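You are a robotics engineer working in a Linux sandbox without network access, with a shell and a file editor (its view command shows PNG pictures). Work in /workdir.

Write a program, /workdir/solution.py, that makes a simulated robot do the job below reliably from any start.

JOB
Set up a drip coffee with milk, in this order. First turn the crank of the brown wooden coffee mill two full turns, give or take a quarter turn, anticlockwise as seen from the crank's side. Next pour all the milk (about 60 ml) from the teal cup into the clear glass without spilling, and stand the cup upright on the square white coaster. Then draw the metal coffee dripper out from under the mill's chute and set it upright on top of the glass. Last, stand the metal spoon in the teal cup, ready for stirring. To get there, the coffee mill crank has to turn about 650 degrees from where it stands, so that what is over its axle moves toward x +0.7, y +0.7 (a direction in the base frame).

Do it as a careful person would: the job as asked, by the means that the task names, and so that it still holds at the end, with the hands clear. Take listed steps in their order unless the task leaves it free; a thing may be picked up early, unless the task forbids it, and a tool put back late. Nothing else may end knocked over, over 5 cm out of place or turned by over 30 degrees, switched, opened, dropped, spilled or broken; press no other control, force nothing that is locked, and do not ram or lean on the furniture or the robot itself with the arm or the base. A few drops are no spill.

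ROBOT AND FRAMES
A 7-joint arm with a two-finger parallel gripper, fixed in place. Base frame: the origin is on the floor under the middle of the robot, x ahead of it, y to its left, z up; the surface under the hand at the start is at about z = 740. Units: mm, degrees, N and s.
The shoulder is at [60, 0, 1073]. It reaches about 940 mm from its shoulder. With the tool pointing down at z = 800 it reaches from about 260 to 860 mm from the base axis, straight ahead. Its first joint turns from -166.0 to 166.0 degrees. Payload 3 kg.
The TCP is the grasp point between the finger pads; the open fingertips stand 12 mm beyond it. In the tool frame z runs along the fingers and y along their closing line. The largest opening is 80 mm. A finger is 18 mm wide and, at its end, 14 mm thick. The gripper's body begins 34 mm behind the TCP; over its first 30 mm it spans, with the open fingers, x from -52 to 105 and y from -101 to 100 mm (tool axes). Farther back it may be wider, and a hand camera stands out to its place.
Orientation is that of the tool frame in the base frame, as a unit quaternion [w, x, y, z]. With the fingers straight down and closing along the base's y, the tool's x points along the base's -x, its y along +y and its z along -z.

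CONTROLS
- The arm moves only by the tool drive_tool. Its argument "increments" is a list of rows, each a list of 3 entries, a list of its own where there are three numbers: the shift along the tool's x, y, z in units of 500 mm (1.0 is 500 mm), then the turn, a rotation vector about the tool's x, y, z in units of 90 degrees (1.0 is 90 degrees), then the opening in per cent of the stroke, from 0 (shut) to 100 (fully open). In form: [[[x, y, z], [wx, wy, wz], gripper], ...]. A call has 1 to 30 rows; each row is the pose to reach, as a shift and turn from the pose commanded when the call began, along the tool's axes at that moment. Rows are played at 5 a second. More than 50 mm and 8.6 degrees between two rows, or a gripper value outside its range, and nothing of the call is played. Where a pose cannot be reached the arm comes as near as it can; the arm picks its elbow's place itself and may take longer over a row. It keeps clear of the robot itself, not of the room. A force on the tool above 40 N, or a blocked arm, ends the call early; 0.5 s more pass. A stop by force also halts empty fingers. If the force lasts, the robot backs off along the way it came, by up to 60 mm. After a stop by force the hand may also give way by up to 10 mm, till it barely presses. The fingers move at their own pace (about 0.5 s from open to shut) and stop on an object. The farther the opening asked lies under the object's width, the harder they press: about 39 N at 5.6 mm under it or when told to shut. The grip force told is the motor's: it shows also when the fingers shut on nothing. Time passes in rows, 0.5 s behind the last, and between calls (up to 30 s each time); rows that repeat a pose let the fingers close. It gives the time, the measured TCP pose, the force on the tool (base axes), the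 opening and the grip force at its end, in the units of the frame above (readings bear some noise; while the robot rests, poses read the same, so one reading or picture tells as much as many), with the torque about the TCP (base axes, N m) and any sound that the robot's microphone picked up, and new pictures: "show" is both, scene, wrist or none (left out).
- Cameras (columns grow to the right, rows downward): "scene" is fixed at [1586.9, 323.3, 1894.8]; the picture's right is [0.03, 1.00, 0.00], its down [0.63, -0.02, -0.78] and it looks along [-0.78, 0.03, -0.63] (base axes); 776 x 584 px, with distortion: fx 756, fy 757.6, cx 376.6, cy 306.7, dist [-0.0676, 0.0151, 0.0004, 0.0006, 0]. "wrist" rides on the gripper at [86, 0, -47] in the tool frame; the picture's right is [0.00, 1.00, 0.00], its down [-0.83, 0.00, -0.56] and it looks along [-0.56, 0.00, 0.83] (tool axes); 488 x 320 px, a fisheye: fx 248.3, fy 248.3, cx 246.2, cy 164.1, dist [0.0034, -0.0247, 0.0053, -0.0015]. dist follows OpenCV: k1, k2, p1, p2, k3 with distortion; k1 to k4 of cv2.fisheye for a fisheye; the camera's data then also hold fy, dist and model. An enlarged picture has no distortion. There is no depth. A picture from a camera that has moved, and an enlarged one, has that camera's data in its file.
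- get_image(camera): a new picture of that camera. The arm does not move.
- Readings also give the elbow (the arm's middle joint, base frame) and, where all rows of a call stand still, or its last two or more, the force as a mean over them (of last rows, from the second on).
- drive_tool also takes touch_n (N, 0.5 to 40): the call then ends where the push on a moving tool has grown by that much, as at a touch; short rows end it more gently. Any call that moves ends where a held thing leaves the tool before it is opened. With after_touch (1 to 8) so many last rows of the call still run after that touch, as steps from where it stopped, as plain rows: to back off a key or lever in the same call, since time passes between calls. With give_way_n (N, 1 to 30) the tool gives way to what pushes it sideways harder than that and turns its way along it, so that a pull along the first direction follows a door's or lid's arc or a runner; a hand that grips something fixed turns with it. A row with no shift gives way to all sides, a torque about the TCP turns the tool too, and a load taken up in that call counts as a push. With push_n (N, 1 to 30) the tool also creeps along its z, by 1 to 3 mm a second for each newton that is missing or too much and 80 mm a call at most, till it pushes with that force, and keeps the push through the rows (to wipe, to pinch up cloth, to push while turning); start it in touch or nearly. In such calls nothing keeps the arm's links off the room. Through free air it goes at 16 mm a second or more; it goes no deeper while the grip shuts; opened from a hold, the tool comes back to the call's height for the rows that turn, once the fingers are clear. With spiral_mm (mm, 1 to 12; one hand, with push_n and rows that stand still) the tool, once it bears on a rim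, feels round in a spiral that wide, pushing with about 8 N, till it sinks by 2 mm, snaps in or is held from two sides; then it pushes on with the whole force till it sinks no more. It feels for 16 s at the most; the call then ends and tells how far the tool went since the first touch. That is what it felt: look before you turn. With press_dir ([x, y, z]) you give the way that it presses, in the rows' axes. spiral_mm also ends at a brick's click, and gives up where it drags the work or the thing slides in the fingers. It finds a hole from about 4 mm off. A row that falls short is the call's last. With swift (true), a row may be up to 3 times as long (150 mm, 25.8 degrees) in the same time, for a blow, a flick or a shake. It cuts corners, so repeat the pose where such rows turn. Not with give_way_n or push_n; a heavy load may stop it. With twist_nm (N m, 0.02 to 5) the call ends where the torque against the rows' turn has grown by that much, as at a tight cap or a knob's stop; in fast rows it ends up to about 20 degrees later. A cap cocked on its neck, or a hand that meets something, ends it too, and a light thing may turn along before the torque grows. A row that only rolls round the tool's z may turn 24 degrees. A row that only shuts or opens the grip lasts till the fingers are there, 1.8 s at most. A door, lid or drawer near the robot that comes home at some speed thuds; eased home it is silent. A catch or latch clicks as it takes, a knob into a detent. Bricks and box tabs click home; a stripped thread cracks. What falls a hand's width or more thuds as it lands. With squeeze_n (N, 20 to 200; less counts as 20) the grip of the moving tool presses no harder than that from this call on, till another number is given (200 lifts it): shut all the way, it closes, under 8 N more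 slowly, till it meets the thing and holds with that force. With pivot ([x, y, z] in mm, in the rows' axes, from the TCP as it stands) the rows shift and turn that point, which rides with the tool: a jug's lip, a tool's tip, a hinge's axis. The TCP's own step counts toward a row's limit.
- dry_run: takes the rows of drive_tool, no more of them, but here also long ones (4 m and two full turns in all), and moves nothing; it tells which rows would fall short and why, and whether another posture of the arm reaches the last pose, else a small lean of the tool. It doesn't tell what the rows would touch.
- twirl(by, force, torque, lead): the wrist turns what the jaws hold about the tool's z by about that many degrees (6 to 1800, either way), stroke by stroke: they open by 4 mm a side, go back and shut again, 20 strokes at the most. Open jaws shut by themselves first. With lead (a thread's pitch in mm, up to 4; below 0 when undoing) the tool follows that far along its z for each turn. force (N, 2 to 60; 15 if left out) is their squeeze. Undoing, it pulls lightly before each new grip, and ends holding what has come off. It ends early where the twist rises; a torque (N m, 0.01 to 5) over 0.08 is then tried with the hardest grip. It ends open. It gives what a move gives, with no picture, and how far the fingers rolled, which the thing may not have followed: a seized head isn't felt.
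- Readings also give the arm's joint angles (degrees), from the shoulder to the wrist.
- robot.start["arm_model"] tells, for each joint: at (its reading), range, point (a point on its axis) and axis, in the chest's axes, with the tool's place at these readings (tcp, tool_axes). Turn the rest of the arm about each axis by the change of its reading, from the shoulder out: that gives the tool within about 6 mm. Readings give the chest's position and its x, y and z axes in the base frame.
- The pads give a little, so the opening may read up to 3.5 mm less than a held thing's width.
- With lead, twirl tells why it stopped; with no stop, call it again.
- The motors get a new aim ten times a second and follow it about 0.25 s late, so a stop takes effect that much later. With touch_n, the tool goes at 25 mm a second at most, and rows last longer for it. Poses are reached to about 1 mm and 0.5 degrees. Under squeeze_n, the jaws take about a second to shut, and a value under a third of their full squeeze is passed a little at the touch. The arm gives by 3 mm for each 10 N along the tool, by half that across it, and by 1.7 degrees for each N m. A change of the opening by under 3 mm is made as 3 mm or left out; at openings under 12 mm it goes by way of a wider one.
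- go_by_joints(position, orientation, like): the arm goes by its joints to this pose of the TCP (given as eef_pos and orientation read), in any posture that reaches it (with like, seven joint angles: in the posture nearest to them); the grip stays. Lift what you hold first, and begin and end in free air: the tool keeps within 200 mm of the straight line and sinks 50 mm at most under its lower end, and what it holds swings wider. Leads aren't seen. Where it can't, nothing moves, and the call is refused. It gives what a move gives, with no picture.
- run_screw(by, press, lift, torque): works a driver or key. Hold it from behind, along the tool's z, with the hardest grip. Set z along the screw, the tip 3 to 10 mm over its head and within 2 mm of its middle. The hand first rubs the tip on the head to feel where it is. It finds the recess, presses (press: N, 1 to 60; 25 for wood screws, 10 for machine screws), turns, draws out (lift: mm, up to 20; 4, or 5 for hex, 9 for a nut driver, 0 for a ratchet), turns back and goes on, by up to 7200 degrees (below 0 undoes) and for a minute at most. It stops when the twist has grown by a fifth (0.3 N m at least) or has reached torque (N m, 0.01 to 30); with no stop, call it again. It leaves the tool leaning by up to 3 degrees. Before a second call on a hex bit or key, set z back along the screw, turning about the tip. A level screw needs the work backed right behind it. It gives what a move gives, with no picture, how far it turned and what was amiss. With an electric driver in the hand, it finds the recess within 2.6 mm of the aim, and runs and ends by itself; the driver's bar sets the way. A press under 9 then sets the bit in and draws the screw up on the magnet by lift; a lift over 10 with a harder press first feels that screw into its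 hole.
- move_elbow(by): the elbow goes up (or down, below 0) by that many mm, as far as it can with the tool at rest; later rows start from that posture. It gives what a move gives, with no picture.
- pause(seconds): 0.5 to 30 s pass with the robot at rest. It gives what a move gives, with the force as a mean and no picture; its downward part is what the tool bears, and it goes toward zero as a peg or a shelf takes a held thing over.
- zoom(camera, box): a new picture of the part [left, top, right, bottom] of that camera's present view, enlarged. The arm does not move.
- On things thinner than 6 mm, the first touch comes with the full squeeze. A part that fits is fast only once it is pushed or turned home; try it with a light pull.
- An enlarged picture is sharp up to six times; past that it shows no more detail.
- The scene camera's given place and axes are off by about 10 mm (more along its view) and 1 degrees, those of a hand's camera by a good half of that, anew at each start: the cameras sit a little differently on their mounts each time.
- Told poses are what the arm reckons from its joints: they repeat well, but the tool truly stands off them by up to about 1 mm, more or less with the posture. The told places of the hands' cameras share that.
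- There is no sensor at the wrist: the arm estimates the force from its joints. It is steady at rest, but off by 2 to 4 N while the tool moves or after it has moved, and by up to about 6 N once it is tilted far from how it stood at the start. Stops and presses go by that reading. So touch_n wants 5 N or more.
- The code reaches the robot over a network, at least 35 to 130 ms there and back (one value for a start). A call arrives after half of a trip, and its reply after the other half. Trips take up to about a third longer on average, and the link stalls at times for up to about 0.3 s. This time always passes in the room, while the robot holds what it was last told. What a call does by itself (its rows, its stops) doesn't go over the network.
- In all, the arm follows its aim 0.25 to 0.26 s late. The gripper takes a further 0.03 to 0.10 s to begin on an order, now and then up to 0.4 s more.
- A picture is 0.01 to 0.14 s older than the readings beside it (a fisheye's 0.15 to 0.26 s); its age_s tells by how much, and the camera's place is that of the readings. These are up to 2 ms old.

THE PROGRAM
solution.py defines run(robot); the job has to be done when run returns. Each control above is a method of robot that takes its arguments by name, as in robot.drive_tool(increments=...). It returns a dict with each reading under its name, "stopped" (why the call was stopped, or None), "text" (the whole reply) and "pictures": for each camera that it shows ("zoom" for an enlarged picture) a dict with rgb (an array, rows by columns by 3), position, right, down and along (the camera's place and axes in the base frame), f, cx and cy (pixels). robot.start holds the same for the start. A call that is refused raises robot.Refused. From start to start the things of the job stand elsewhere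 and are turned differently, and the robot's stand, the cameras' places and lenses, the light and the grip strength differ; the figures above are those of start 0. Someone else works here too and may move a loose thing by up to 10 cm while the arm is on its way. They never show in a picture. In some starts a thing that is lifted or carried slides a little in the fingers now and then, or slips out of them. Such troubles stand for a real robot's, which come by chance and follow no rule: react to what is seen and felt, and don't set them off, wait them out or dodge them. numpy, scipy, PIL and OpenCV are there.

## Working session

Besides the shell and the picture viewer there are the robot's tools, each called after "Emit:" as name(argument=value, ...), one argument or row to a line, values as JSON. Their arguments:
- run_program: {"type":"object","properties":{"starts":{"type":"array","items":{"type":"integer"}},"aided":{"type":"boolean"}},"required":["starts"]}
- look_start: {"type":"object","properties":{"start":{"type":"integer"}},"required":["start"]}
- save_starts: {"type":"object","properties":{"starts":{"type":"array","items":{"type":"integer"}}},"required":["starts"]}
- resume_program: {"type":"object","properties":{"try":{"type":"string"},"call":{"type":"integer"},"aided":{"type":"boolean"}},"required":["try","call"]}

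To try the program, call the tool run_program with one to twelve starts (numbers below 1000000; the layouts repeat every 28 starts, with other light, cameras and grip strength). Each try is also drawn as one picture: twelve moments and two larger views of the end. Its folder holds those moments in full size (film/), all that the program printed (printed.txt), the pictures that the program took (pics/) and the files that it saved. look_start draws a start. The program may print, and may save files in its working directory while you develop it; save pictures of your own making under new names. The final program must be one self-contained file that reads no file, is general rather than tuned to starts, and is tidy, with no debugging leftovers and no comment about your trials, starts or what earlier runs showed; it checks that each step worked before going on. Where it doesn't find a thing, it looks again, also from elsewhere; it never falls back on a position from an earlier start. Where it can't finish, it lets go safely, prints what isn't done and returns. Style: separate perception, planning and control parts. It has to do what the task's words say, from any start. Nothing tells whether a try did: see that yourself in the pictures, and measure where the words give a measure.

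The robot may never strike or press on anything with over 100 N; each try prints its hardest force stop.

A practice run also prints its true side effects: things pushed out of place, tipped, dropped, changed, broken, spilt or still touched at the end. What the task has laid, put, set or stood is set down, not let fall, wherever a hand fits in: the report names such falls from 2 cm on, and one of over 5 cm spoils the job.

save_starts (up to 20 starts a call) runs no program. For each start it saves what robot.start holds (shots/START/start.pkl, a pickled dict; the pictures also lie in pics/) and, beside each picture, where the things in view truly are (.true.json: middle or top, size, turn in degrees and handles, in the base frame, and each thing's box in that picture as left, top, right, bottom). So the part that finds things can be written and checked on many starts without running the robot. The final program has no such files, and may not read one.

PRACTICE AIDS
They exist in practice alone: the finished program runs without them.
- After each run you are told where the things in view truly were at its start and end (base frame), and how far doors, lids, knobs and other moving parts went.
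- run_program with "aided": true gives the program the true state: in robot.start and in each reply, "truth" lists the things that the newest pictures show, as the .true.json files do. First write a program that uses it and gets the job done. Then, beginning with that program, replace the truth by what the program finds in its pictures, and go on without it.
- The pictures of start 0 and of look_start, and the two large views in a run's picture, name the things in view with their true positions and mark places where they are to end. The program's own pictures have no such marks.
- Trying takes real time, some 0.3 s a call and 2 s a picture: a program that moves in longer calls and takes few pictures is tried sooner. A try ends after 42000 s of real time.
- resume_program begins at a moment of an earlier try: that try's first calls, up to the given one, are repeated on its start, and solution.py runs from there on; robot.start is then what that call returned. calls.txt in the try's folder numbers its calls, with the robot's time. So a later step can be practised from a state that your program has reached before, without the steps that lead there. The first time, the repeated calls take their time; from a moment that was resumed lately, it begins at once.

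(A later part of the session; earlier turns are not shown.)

```bash
cd /workdir; cat src/d_control.py; cat dev/logger.py; cat dev/mk.sh
```

```text
# ======================================================================================
# Control
# ======================================================================================

class Arm:
    """The robot's controls in terms of poses."""

    def __init__(self, robot):
        self.robot = robot
        self.read(robot.start)
        self.goal, self.opening = self.pose, OPEN

    def read(self, reply):
        self.pose = shift(reply['eef_pos'])
        self.pose[:3, :3] = Rotation.from_quat(np.roll(reply['orientation'], -1)).as_matrix()
        self.joints, self.width = np.array(reply['joint angles']), reply['width']
        return reply

    def drive(self, poses, **options):
        """Play the poses as rows; tells why the arm stopped early, if it did."""
        for chunk in np.array_split(poses, (len(poses) + 21) // 22):
            steps = inverse(self.goal) @ chunk
            shifts, turns = steps[:, :3, 3] / 500, Rotation.from_matrix(steps[:, :3, :3]).as_rotvec(degrees=True) / 90
            rows = [[*row, 100 * self.opening / OPEN] for row in zip(shifts.tolist(), turns.tolist())]
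            reply = self.read(self.robot.drive_tool(increments=rows, **options))
            length, angle = apart(self.pose, chunk[-1])
            if reply['stopped'] or length > 12 or angle > 5:
                self.goal = self.pose
                return reply['stopped'] or 'the arm fell short'
            self.goal = chunk[-1]
        return None

    def move(self, way, step=20, step_angle=7, smooth=False, **options):
        """Along the way, halting briefly at its corners unless it is smooth."""
        poses = []
        for start, end in zip([self.goal, *way], way):
            if max(apart(start, end)) > 0.05:
                poses += list(resample(np.array([[start, end]]), step, step_angle)[0]) + ([] if smooth else [end])
        stop = self.drive(np.array(poses), **options) if poses else None
        if stop:
            raise Trouble(stop)

    def feel(self, pose, step):
        """Toward the pose; tells whether the tool touched something on the way."""
        stop = self.drive(resample(np.array([[self.goal, pose]]), step, 7)[0], touch_n=6)
        if stop and 'left' in stop:
            raise Trouble(stop)
        return stop is not None

    def jaws(self, opening, squeeze=200):
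        self.opening = opening
        self.drive(np.array([self.goal, self.goal]), squeeze_n=squeeze)

    def go_by_joints(self, pose, joints):
        quaternion = np.roll(Rotation.from_matrix(pose[:3, :3]).as_quat(), 1)
        reply = self.read(self.robot.go_by_joints(position=pose[:3, 3].tolist(), orientation=quaternion.tolist(),
                                                  like=joints.tolist()))
        self.goal = self.pose if reply['stopped'] else pose
        if reply['stopped']:
            raise Trouble(reply['stopped'])

    def raise_elbow(self):
        with suppress(self.robot.Refused):
            self.read(self.robot.move_elbow(by=200))

    def wait(self, seconds):
        self.read(self.robot.pause(seconds=seconds))


class Skills:
    """Getting about, looking, taking and setting down; each raises Trouble where it goes wrong."""

    def __init__(self, robot):
        self.robot, self.arm = robot, Arm(robot)
        self.scene = Scene(View(robot.start['pictures']['wrist'], self.arm.pose, OPEN, np.eye(4)))
        self.planner = Planner(Kinematics(robot.start), self.scene)
        self.held, self.grip = None, np.eye(4)
        self.setbacks = 0       # in a row

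    def here(self):
        return [Route(0, self.grip, self.arm.goal, self.arm.joints, [], None, None)]

    def is_low(self):
        return self.arm.goal[2, 3] < HOVER - 65

    def rise(self):
        """Empty-handed up to the hovering height."""
        if self.is_low():
            self.arm.move(self.planner.first(self.planner.rise(self.here(), self.arm.opening), 'rise').side[0])

    def hover(self, pose, joints):
        """To a high pose in the posture given, by way of folded postures if need be; tells whether it got there."""
        self.rise()
        direct = [[]] if self.planner.sweep(self.arm.joints, joints) < 2 else []
        for stations in direct + [self.planner.detour(self.arm.joints, joints)]:
            with suppress(self.robot.Refused):
                for station in (*stations, (pose, joints)):
                    self.arm.go_by_joints(*station)
                return True
        return False

    # ---- looking ---------------------------------------------------------------------

    def picture(self, target=None, radius=0):
        """A wrist picture at rest, enlarged on the ball round the target if there is one."""
        self.arm.wait(0.5)
        box = None if target is None else self.scene.window(self.arm.pose, target, radius)
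        if box is None:
            picture = self.robot.get_image(camera='wrist')['pictures']['wrist']
        else:
            picture = self.robot.zoom(camera='wrist', box=box)['pictures']['zoom']
        return View(picture, self.arm.pose, self.arm.width, self.scene.mount)

    def views_of(self, target, distance, sides, radius=None, screens=()):
        """Pictures from sides given as (swing, elevation); after a setback, from somewhere else."""
        views, aside = [], 20 * ((self.setbacks + 1) % 3 - 1)
        for swing, elevation in sides:
            stations = self.planner.viewpoints(target, distance, swing + aside, elevation, screens)
            if not any(self.hover(*station) for station in islice(stations, 6)):
                raise Trouble('there is no place to look from')
            views.append(self.picture(target, radius) if radius else self.picture())
        return views

    def look_for(self, name):
        """Find a thing afresh from high up, from other sides and farther round if need be; gives the views."""
        self.scene.seen.discard(name)
        for radius, sides in ((120, ((-25, 64), (25, 86))), (220, ((55, 62), (-55, 72), (0, 100))),
                              (400, ((0, 55), (-90, 75), (90, 75)))):
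            views = self.views_of(self.scene.top(name), 280 + radius, sides, radius + 60, self.scene.opaque(name))
            if self.scene.find(name, views, radius):
                return views
        raise Trouble(f'the {name} is not to be seen')

    def check_hold(self):
        """Update how the held thing sits in the fingers; tells how far it has slid."""
        before, self.grip = self.grip, self.scene.grip_on(self.held, self.picture(), self.grip)
        return apart(before, self.grip)[0]

    def glance(self, name):
        """Update a thing's place from where the hand is; tells whether it is seen."""
        if self.held:
            self.check_hold()
        view = self.picture(self.scene.top(name), 140)
        if self.held:
            view.blank(moved(self.arm.pose @ inverse(self.grip), thing_balls(self.held)) + [0, 0, 0, 3])
        return self.scene.find(name, [view], 110)

    def confirm(self, name, tolerance):
        """Look that a thing is still about where the plan has it."""
        before = self.scene.at[name]
        if not self.glance(name):
            if self.held:
                routes = self.planner.lift(self.here(), self.held, 130)
                self.carry(self.planner.first(routes, 'look from higher up').legs[0])
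                self.glance(name)
            raise Trouble(f'the {name} is not where it was')
        if displacement(name, before, self.scene.at[name]) > tolerance:
            raise Trouble(f'the {name} has been moved')

    # ---- taking and setting down -------------------------------------------------------

    def grips(self, name):
        return abs(self.arm.width - WIDTH[name]) < 7

    def go_in(self, name, routes):
        """Along the way in of the best route that the arm can begin, to short of its grasp; gives that route."""
        for i in range(5):
            route = self.planner.first(routes[i:], f'take the {name}')
            (before, beside, above), joints = route.side
            if self.hover(above, joints):
                self.arm.jaws(OPENING[name])
                self.arm.move([beside, before])
                return route
        raise Trouble(f'the arm finds no way to the {name}')

    def take(self, name, routes):
        """Go in, aiming anew twice from close by, close on the thing and lift it; gives the route taken."""
        route = self.go_in(name, routes)
        planned, before = self.scene.at[name], route.side[0][0]
        halfway = (before + route.grasp) / 2
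        for start, end, tolerance in ((before, halfway, 20), (halfway, route.grasp, 8)):
            self.confirm(name, tolerance)
            start, end = self.scene.at[name] @ inverse(planned) @ [start, end]
            self.arm.move([start])
            if self.arm.feel(end, 5) and apart(self.arm.pose, end)[0] > 4:
                raise Trouble(f'the fingers met something short of the {name}')
        self.scene.seen.discard(name)
        self.arm.jaws(0)
        if not self.grips(name):
            raise Trouble(f'the fingers missed the {name}')
        self.held, self.grip = name, route.grip
        grasp = self.arm.goal
        self.carry([route.legs[0][0] @ inverse(route.grasp) @ grasp])
        if self.check_hold() > 8:
            self.arm.feel(grasp, 1.5)
            self.let_go()
            raise Trouble(f'the {name} has slid in the fingers')
        return route

    def let_go(self):
        self.scene.at[self.held] = self.arm.pose @ inverse(self.grip)
        self.arm.jaws(OPENING[self.held])
        self.held, self.grip = None, np.eye(4)

    def carry(self, way):
        self.arm.move(way, step=20, step_angle=5)
        if not self.grips(self.held):
            raise Trouble(f'the {self.held} has slipped')

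    def deliver(self, routes, to, tolerances=(20, 12)):
        """Carry the held thing to another, aiming anew after each leg that has a tolerance; gives the last leg."""
        route = self.planner.first(routes, f'bring the {self.held} to the {to}')
        planned = self.scene.top(to)

        def aimed(leg):
            return list(shift(self.scene.top(to) - planned) @ leg @ inverse(route.grip) @ self.grip)
        for leg, tolerance in zip_longest(route.legs[:-1], tolerances):
            self.carry(aimed(leg))
            if tolerance:
                self.confirm(to, tolerance)
        return aimed(route.legs[-1])

    def put(self, way, looks_right=lambda: True):
        """Lower the held thing till it stands, let go and draw back."""
        (down, away), over, name = way, self.arm.goal, self.held
        touched = self.arm.feel(shift(12 * Z) @ down, 5) or self.arm.feel(shift(-8 * Z) @ down, 1.5)
        if not touched or self.arm.pose[2, 3] - down[2, 3] > 18 or not looks_right():
            self.carry([over])
            raise Trouble(f'the {name} did not come down where it should')
        self.let_go()
        self.arm.move([self.arm.goal @ inverse(down) @ away], step=15)

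    def put_aside(self, route=None):
        """Set the held thing on the bare table: by the last legs of the route, or else near by."""
        if route is None:
            route = self.planner.first(self.planner.put_aside(self.here(), self.held), f'put the {self.held} aside')
        across, down = (leg @ inverse(route.grip) @ self.grip for leg in route.legs[-2:])
        self.carry(across)
        self.put(down)

    def recover(self, keep_hold):
        """After trouble, get to where a step can begin: with a sound hold, or with the hand empty and clear."""
        self.arm.raise_elbow()
        self.arm.wait(0.5)
        if self.held and not self.grips(self.held):
            pose = self.arm.pose @ inverse(self.grip)
            self.scene.at[self.held] = standing([*pose[:2, 3], TABLE], bearing(pose[:3, 0]))
            self.held, self.grip = None, np.eye(4)
        if self.held:
            if not keep_hold:
                self.put_aside()
        elif self.is_low():
            if self.arm.opening == 0 and self.arm.width > 3:
                self.arm.jaws(min(OPEN, self.arm.width + 16))
            for route in self.planner.back_off(self.here(), self.arm.opening)[:1]:
                self.arm.move(route.legs[0], step=15)


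class Barista(Skills):
    """The steps of the job.  A step looks first and acts if there is need, so that doing it again checks it."""
    CRANK_TURN, CRANK_SLACK = 690, 30

    def __init__(self, robot):
        super().__init__(robot)
        self.crank_start = self.crank_angle = self.empty_cup_views = None
        self.surveyed = self.ground = self.poured = self.spilt = self.spoon_in_cup = False

    def undone(self):
        """What is still to do, in order, as (words, step)."""
        steps = [('find the things', self.survey, self.surveyed),
                 ('turn the crank', self.grind, self.ground),
                 ('pour the milk', self.empty_cup, self.poured),
                 ('stand the cup on the coaster', self.empty_cup, self.scene.stands_on('cup', 'coaster', 16)),
                 ('set the dripper on the glass', self.cap_glass, self.scene.stands_on('dripper', 'glass', 8)),
                 ('stand the spoon in the cup', self.stand_spoon, self.spoon_in_cup)]
        return [(words, step) for words, step, done in steps if not done]

    def work(self):
        """Go on with the first step that is not done, till all are or there is no getting on."""
        keep_hold = True
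        for _ in range(30):
            if self.spoon_in_cup or self.setbacks == 6:
                break
            words, step = self.undone()[0]
            try:
                if self.setbacks:
                    self.recover(keep_hold)
                step()
                self.setbacks = 0
            except (Trouble, self.robot.Refused) as trouble:
                print(f'While trying to {words}: {trouble}')
                self.setbacks += 1
                keep_hold = self.setbacks % 3 > 0 and not isinstance(trouble, NoWay)

    def stand_clear(self):
        try:
            self.recover(keep_hold=False)
            self.rise()
        except (Trouble, self.robot.Refused) as trouble:
            print(f'While standing clear: {trouble}')

    def holds(self, name):
        """Whether the hand holds that thing; any other is put aside."""
        if self.held not in (None, name):
            self.put_aside()
        return self.held == name

    def survey(self):
        """Look round from where the scene camera aims, then over the tall things seen."""
        camera, shoulder = self.robot.start['pictures']['scene'], self.planner.kinematics.shoulder
        eye, sight = np.array(camera['position']), np.array(camera['along'])
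        middle = self.planner.outward(eye + sight * (TABLE - eye[2]) / sight[2])
        foot, views = np.array([*shoulder[:2], TABLE + 50]), []

        def overlook(*stations):
            for azimuth, reach, swing, elevation in stations:
                views.extend(self.views_of(foot + reach * heading(azimuth), 480, [(swing, elevation)]))
        overlook((middle - 11, 560, -35, 60), (middle, 450, 180, 104), (middle + 11, 540, 35, 86))
        for aside, swing in ((33, 40), (60, -40), (90, 25), (120, -25)):
            overlook((middle + aside, 560, 20, 62), (middle - aside, 540, -20, 74))
            if self.scene.sketch(views, foot):
                spots = [pose[:3, 3] - foot for pose in self.scene.at.values()]
                azimuths = [wrap(bearing(spot) - middle) + middle for spot in spots]
                low, mid, high = np.linspace(min(azimuths) - 15, max(azimuths) + 15, 3)
                reach = np.linalg.norm(spots, axis=1).mean()
                overlook((low, reach - 80, swing, 72), (low, reach + 150, -swing, 58), (mid, reach + 200, swing, 56),
                         (high, reach + 150, swing, 58), (high, reach - 80, -swing, 72), (mid, reach - 100, 0, 92))
                self.surveyed = self.scene.sketch(views, foot) and self.scene.survey(views)
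                if self.surveyed:
                    return
        raise Trouble('not all things are to be seen')

    def look_at_mill(self):
        """Update the mill's place and the crank's angle, which counts on over whole turns; gives the views."""
        target = carry(self.scene.at['mill'], np.array([-40, 0, 140.0]))
        along_axle = (wrap(bearing(self.scene.at['mill'][:3, 0]) - self.planner.outward(target)), 52)
        for radius, swing, sides in ((110, 45, ((40, 55), (0, 104), (-50, 62))),
                                     (250, 180, ((60, 70), (0, 60), (-60, 80)))):
            views = self.views_of(target, 230 + radius, (*sides, along_axle), radius + 30)
            angle = self.scene.find_mill(views, radius, swing)
            if angle is not None:
                expected = angle if self.crank_angle is None else self.crank_angle
                self.crank_angle = expected + wrap(angle - expected)
                return views
        raise Trouble('the mill and its crank are not to be seen')

    def grind(self):
        views = self.look_at_mill()
        if self.crank_start is None:
            self.crank_start = self.crank_angle
        self.ground = self.crank_angle - self.crank_start > self.CRANK_TURN - self.CRANK_SLACK
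        if self.ground:
            self.scene.at['dripper'] = self.scene.at['mill'] @ shift(UNDER_CHUTE)
            return
        self.go_in('knob', self.planner.take_knob(self.crank_angle))
        view = self.picture()
        angles = [self.scene.find_crank(some, self.crank_angle) for some in ([view], views + 3 * [view])]
        if None in angles:
            raise Trouble('the knob is not where it was')
        try:
            self.turn_crank(angles[1], self.crank_start + self.CRANK_TURN)
        finally:
            self.arm.jaws(OPENING['knob'])
            self.arm.move([self.planner.off_knob(self.arm.goal)])

    def turn_crank(self, start, end):
        for i, (poses, pinch, angle) in enumerate(self.planner.strokes(start, end)):
            if i == 0 and self.arm.feel(poses[0], 5):
                raise Trouble('the fingers met something short of the knob')
            self.arm.jaws(OPENING['knob'])
            self.arm.move(poses[:1], smooth=True)
            self.arm.jaws(0 if pinch else WIDTH['knob'] + 2.5, squeeze=20)
            if pinch and abs(self.arm.width - WIDTH['knob']) > 4:
                raise Trouble('the fingers missed the knob')
            self.arm.move(poses[1:], smooth=True)
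            self.crank_angle, self.scene.at['crank'] = angle, crank_pose(self.scene.at['mill'], angle)

    def empty_cup(self):
        """Pour the milk and stand the cup on the coaster."""
        plan, scene = self.planner, self.scene
        if not self.holds('cup'):
            self.look_for('coaster')
            views = self.look_for('cup')
            self.poured = self.poured and not scene.shows_milk('cup', views)
            if not self.poured:
                self.look_for('glass')
            elif scene.stands_on('cup', 'coaster', 16):
                return
            routes = plan.take_round('cup')
            self.take('cup', plan.set_on(routes, 'cup', 'coaster') if self.poured else plan.pour(routes))
        if not self.poured:
            self.pour(self.deliver(plan.pour(self.here()), 'glass'))
        self.put(self.deliver(plan.set_on(self.here(), 'cup', 'coaster'), 'coaster'))

    def pour(self, way):
        """Tip the cup slowly, let it drain and tip it back the same way."""
        brink = self.arm.goal
        try:
            self.arm.move(way, step=10, step_angle=2, smooth=True)
            self.arm.wait(3)
            self.poured = True
        finally:
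            passed = [pose for pose in way if apart(pose, brink)[1] < apart(self.arm.goal, brink)[1]]
            self.arm.move(passed[::-1] + [brink], step=15, step_angle=5, smooth=True)
        self.arm.raise_elbow()

    def cap_glass(self):
        """Draw the dripper out, stand it on the table to take it from above, and set it on the glass."""
        plan = self.planner
        if not self.holds('dripper'):
            self.look_for('dripper')
            if self.scene.stands_on('dripper', 'glass', 8):
                return
            self.spilt = not self.scene.shows_milk('glass', self.look_for('glass'))
            if plan.sheltered():
                self.look_for('spoon')
                self.put_aside(self.take('dripper', plan.draw_out(plan.take_sheltered_dripper())))
                return
            self.take('dripper', plan.set_on(plan.take_round('dripper'), 'dripper', 'glass'))
        if aim(self.grip)[1] < 20:
            self.put_aside(plan.first(plan.draw_out(self.here()), 'put the dripper aside'))
        else:
            self.put(self.deliver(plan.set_on(self.here(), 'dripper', 'glass'), 'glass'))

    def stand_spoon(self):
        """Where the hand has no room at the handle's end, the spoon is first laid elsewhere."""
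        plan, scene = self.planner, self.scene
        if not self.holds('spoon'):
            views = self.look_for('cup')
            if not scene.left_at_cup('spoon'):
                self.empty_cup_views = views
            elif scene.shows_spoon_in_cup(views, self.empty_cup_views):
                self.spoon_in_cup = True
                self.look_for('dripper')
                return
            if not scene.stands_on('cup', 'coaster', 16):
                return
            self.look_for('spoon')
            routes = plan.stand_spoon(plan.take_spoon_by_end())
            cost = routes[0].cost if routes else np.inf
            parking = plan.park_spoon(plan.take_spoon_anyhow()) if cost > 12 else []
            if parking and parking[0].cost < cost - 2:
                self.put_aside(self.take('spoon', parking))
                return
            self.take('spoon', routes)
        self.put(self.deliver(plan.stand_spoon(self.here()), 'cup', [20]), lambda: scene.shows_cup(self.picture()))


def run(robot):
    barista = Barista(robot)
    barista.work()
    barista.stand_clear()
    faults = [f'Not done: {words}' for words, _ in barista.undone()] + ['No milk was seen in the glass'] * barista.spilt
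    print('\n'.join(faults) or 'The drip coffee is set up')


# ---- development logging (never steers) ----
import pickle, time, builtins
import resource
_C = open('moves.txt', 'w'); _F = open('dev.txt', 'w'); _T0 = time.time()
def note(*a):
    s = ' '.join(map(str, a)); builtins.print(s, file=_F, flush=True)
    if s.startswith('NOTE'): builtins.print(s[:220])
def print(*a): note('PRINT', *a); builtins.print(*[str(x)[:260] for x in a])
NAMES = {'cup': 'tooth mug', 'glass': 'glass', 'coaster': 'blank coaster', 'dripper': 'coffee dripper', 'spoon': 'spoon'}
LOG, TRUTH, FRESH, CALLS, LAST = [], {}, [], [0], [0]
def true_pose(T, name):
    if name == 'mill':
        c = T['coffee mill crank']; yaw = bearing(-np.array(c['axis']))
        if 'coffee mill' in T and abs(wrap(T['coffee mill']['yaw'] - yaw)) < 2: yaw = T['coffee mill']['yaw']
        m = standing(c['pivot'], yaw) @ shift([70, 5, -142]); m[2, 3] = TABLE; return m
    t = T[NAMES[name]]; c = t['centre']; return standing([c[0], c[1], t['foot_top_z'][0]], t['yaw'])
LIMIT = 9999
class Enough(Exception): pass
class Spy:
    def __init__(s, robot): s.r = robot; s.start = robot.start; s.Refused = robot.Refused; s.take(robot.start)
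    def take(s, reply):
        if 'truth' in reply and reply.get('pictures'):
            FRESH[:] = [t['name'] for t in reply['truth']]
            for t in reply['truth']:
                old = TRUTH.get(t['name'])
                if old and t['name'] in NAMES.values() and 'centre' in t and np.linalg.norm(np.subtract(t['centre'], old['centre'])) > 6:
                    key = [k for k, v in NAMES.items() if v == t['name']][0]
                    if key in B.scene.seen or key in ('glass', 'coaster'): note('NOTE truly moved', key, np.round(old['centre']), np.round(t['centre']), 'call', CALLS[0], 'tcp', B.arm.pose[:3, 3].round())
                TRUTH[t['name']] = t
        if 'heard' in reply.get('text', '') or 'sound' in reply: note('  sound', reply.get('sound'), CALLS[0])
    def __getattr__(s, name):
        def call(**k):
            CALLS[0] += 1
            if CALLS[0] > LIMIT: raise Enough
            try: reply = getattr(s.r, name)(**k)
            except s.Refused as e: note('NOTE refused', name, e, np.round(k.get('like', 0)), 'from', B.arm.joints.round()); CALLS[0] -= 1; raise
            if 'eef_pos' in reply: builtins.print(CALLS[0], name, '%.0f' % (time.time() - _T0), reply.get('t'), np.round(reply['eef_pos']), np.round(reply['joint angles']), np.round(reply['wrist_force']), reply['width'], reply.get('stopped') or '', file=_C, flush=True)
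            if name == 'drive_tool' and (reply['joint angles'][3] > 170.5 or abs(reply['joint angles'][2]) > 75): note('NOTE posture', CALLS[0], np.round(reply['joint angles']))
            s.take(reply)
            if reply.get('stopped'): note('  STOP', CALLS[0], reply['stopped'][:70], np.round(reply['eef_pos']), np.round(reply['wrist_force']))
            return reply
        return call
_picture = Skills.picture
def picture(self, *a):
    v = _picture(self, *a)
    LOG.append(dict(png=cv2.imencode('.png', v.rgb)[1], lens=v.lens, focal=v.focal, centre=v.centre, in_tool=v.in_tool, tool=v.tool, truth=dict(TRUTH), fresh=list(FRESH), held=self.held, grip=self.grip, opening=self.arm.width, step=STEP[0], at=dict(self.scene.at), mount=self.scene.mount, call=CALLS[0]))
    if self.held and NAMES[self.held] in FRESH:
        t = TRUTH[NAMES[self.held]]; off = np.array(t['centre']) - carry(v.tool @ inverse(self.grip), Z * {'cup': 50, 'dripper': 30, 'spoon': 5}[self.held])
        note(('NOTE' if np.linalg.norm(off) > 8 or (self.held != 'spoon' and t.get('tilt', 0) > 6 and abs(aim(v.tool)[1] - aim(self.grip)[1]) < 5) else '  '), 'in hand', self.held, off.round(1), 'tilt', t.get('tilt'), 'w', self.arm.width, 'pic', len(LOG) - 1)
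    return v
Skills.picture = picture
_search = search
def search(*a, **k):
    r = _search(*a, **k); LAST[0] = r[1]; return r
def err(scene, name):
    if not TRUTH or NAMES.get(name, 'coffee mill crank') not in TRUTH: return None
    G, P = true_pose(TRUTH, name), scene.at[name]
    if name == 'spoon' and apart(G, P)[1] > 90: G = G @ turn(Z, 180)
    return (P - G)[:3, 3].round(1), round(float(wrap(bearing(P[:3, 0]) - bearing(G[:3, 0]))), 1) if name in ('spoon', 'mill') else 0
_find = Scene.find
def find(self, name, views, radius):
    before = self.at[name]; ok = _find(self, name, views, radius); e = err(self, name)
    bad = not ok or (e is not None and (np.linalg.norm(e[0]) > 5 or abs(e[1]) > 4))
    note('NOTE' if bad else '  ', 'find', name, len(views), ok, 'score %.2f' % LAST[0], 'shift %.1f' % displacement(name, before, self.at[name]), 'err', *(e or ()), 'pic', len(LOG) - 1, 'call', CALLS[0])
    return ok
Scene.find = find
_fc = Scene.find_crank
def find_crank(self, views, about):
    a = _fc(self, views, about); t = TRUTH.get('coffee mill crank', {}).get('now')
    note('NOTE' if a is None or (t is not None and abs(wrap(a - t)) > 6) else '  ', 'crank', len(views), a, 'true', t, 'score %.2f' % (self.rate('knob', views, crank_pose(self.at['mill'], a), 1.5, self.at['mill']) if a is not None else 0), 'mill %.2f' % self.rate('mill', views, self.at['mill'], 1.5, self.at['mill']), *(err(self, 'mill') or ()), 'pic', len(LOG) - 1)
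    return a
Scene.find_crank = find_crank
for _n in ('sketch', 'survey', 'shows_milk', 'shows_spoon_in_cup', 'shows_cup'):
    def _w(self, *a, _f=getattr(Scene, _n), _n=_n):
        t = time.time(); r = _f(self, *a)
        note('  ', _n, r, '%.0fs' % (time.time() - t), *([(n, *(err(self, n) or ())) for n in self.at if n != 'crank'] if _n in ('sketch', 'survey') else []))
        if _n == 'survey': pickle.dump(self.room.points.astype(np.float16), open('points.pkl', 'wb')); np.savez_compressed('room.npz', corner=self.room.corner, footings=self.room.footings, height=(self.room.gaps == 0).sum(2), bare=self.room.bare)
        return r
    setattr(Scene, _n, _w)
_first = Planner.first
def first(routes, purpose):
    r = _first(routes, purpose)
    if purpose != 'rise' or r.cost > 8: note('NOTE' if r.cost > 35 else '  ', 'plan', purpose, 'cost %.1f' % r.cost, 'aim', np.round(aim(r.pose)), 'call', CALLS[0])
    return r
Planner.first = staticmethod(first)
STEP = ['']
for _n in ('survey', 'grind', 'empty_cup', 'cap_glass', 'stand_spoon', 'recover'):
    def _w(self, *a, _f=getattr(Barista, _n), _n=_n, **k):
        STEP[0] = _n; note('==', _n, 'call', CALLS[0], 'pic', len(LOG), '%.0fs' % (time.time() - _T0)); return _f(self, *a, **k)
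    setattr(Barista, _n, _w)
_init = Barista.__init__
def __init__(self, robot):
    global B; B = self; _init(self, robot)
Barista.__init__ = __init__
_run = run
def run(robot):
    np.set_printoptions(suppress=True, linewidth=200, legacy='1.25')
    try: _run(Spy(robot))
    except Enough: pass
    except Exception:
        import traceback; note(traceback.format_exc()); builtins.print('CRASH', traceback.format_exc()[-300:])
    finally: note('rss', resource.getrusage(0).ru_maxrss // 1024, 'cpu %.0f' % time.process_time()); pickle.dump(LOG, open('log2.pkl', 'wb'))
cd /workdir; cat src/a_head.py src/b1_view.py src/b2_find.py src/b3_room.py src/b4_scene.py > /tmp/sol.py; printf '\n\n' >> /tmp/sol.py; cat src/c_plan.py >> /tmp/sol.py; printf '\n' >> /tmp/sol.py; cat src/d_control.py >> /tmp/sol.py
python - "$@" <<'P'
import re,sys,ast
s=open('/tmp/sol.py').read()
s=re.sub(r'\n+(\n(?:def |class |# =====[^\n]*\n# [A-Z]))',r'\n\n\1',s)
s=re.sub(r'\n{4,}','\n\n\n',s)
if 'dev' in sys.argv: s+=open('/workdir/dev/logger.py').read()
ast.parse(s); open('/workdir/solution.py','w').write(s); print(s.count('\n'),'lines')
P
```

```bash
cd /workdir; cp -r src /tmp/src_backup_5; sh dev/mk.sh dev; free -m; df -h /workdir | tail -1
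```

```text
1842 lines
               total        used        free      shared  buff/cache   available
Mem:            3984         288        3778          13          82        3695
Swap:              0           0           0
/dev/vda        252G  3.8G   78G   5% /
```

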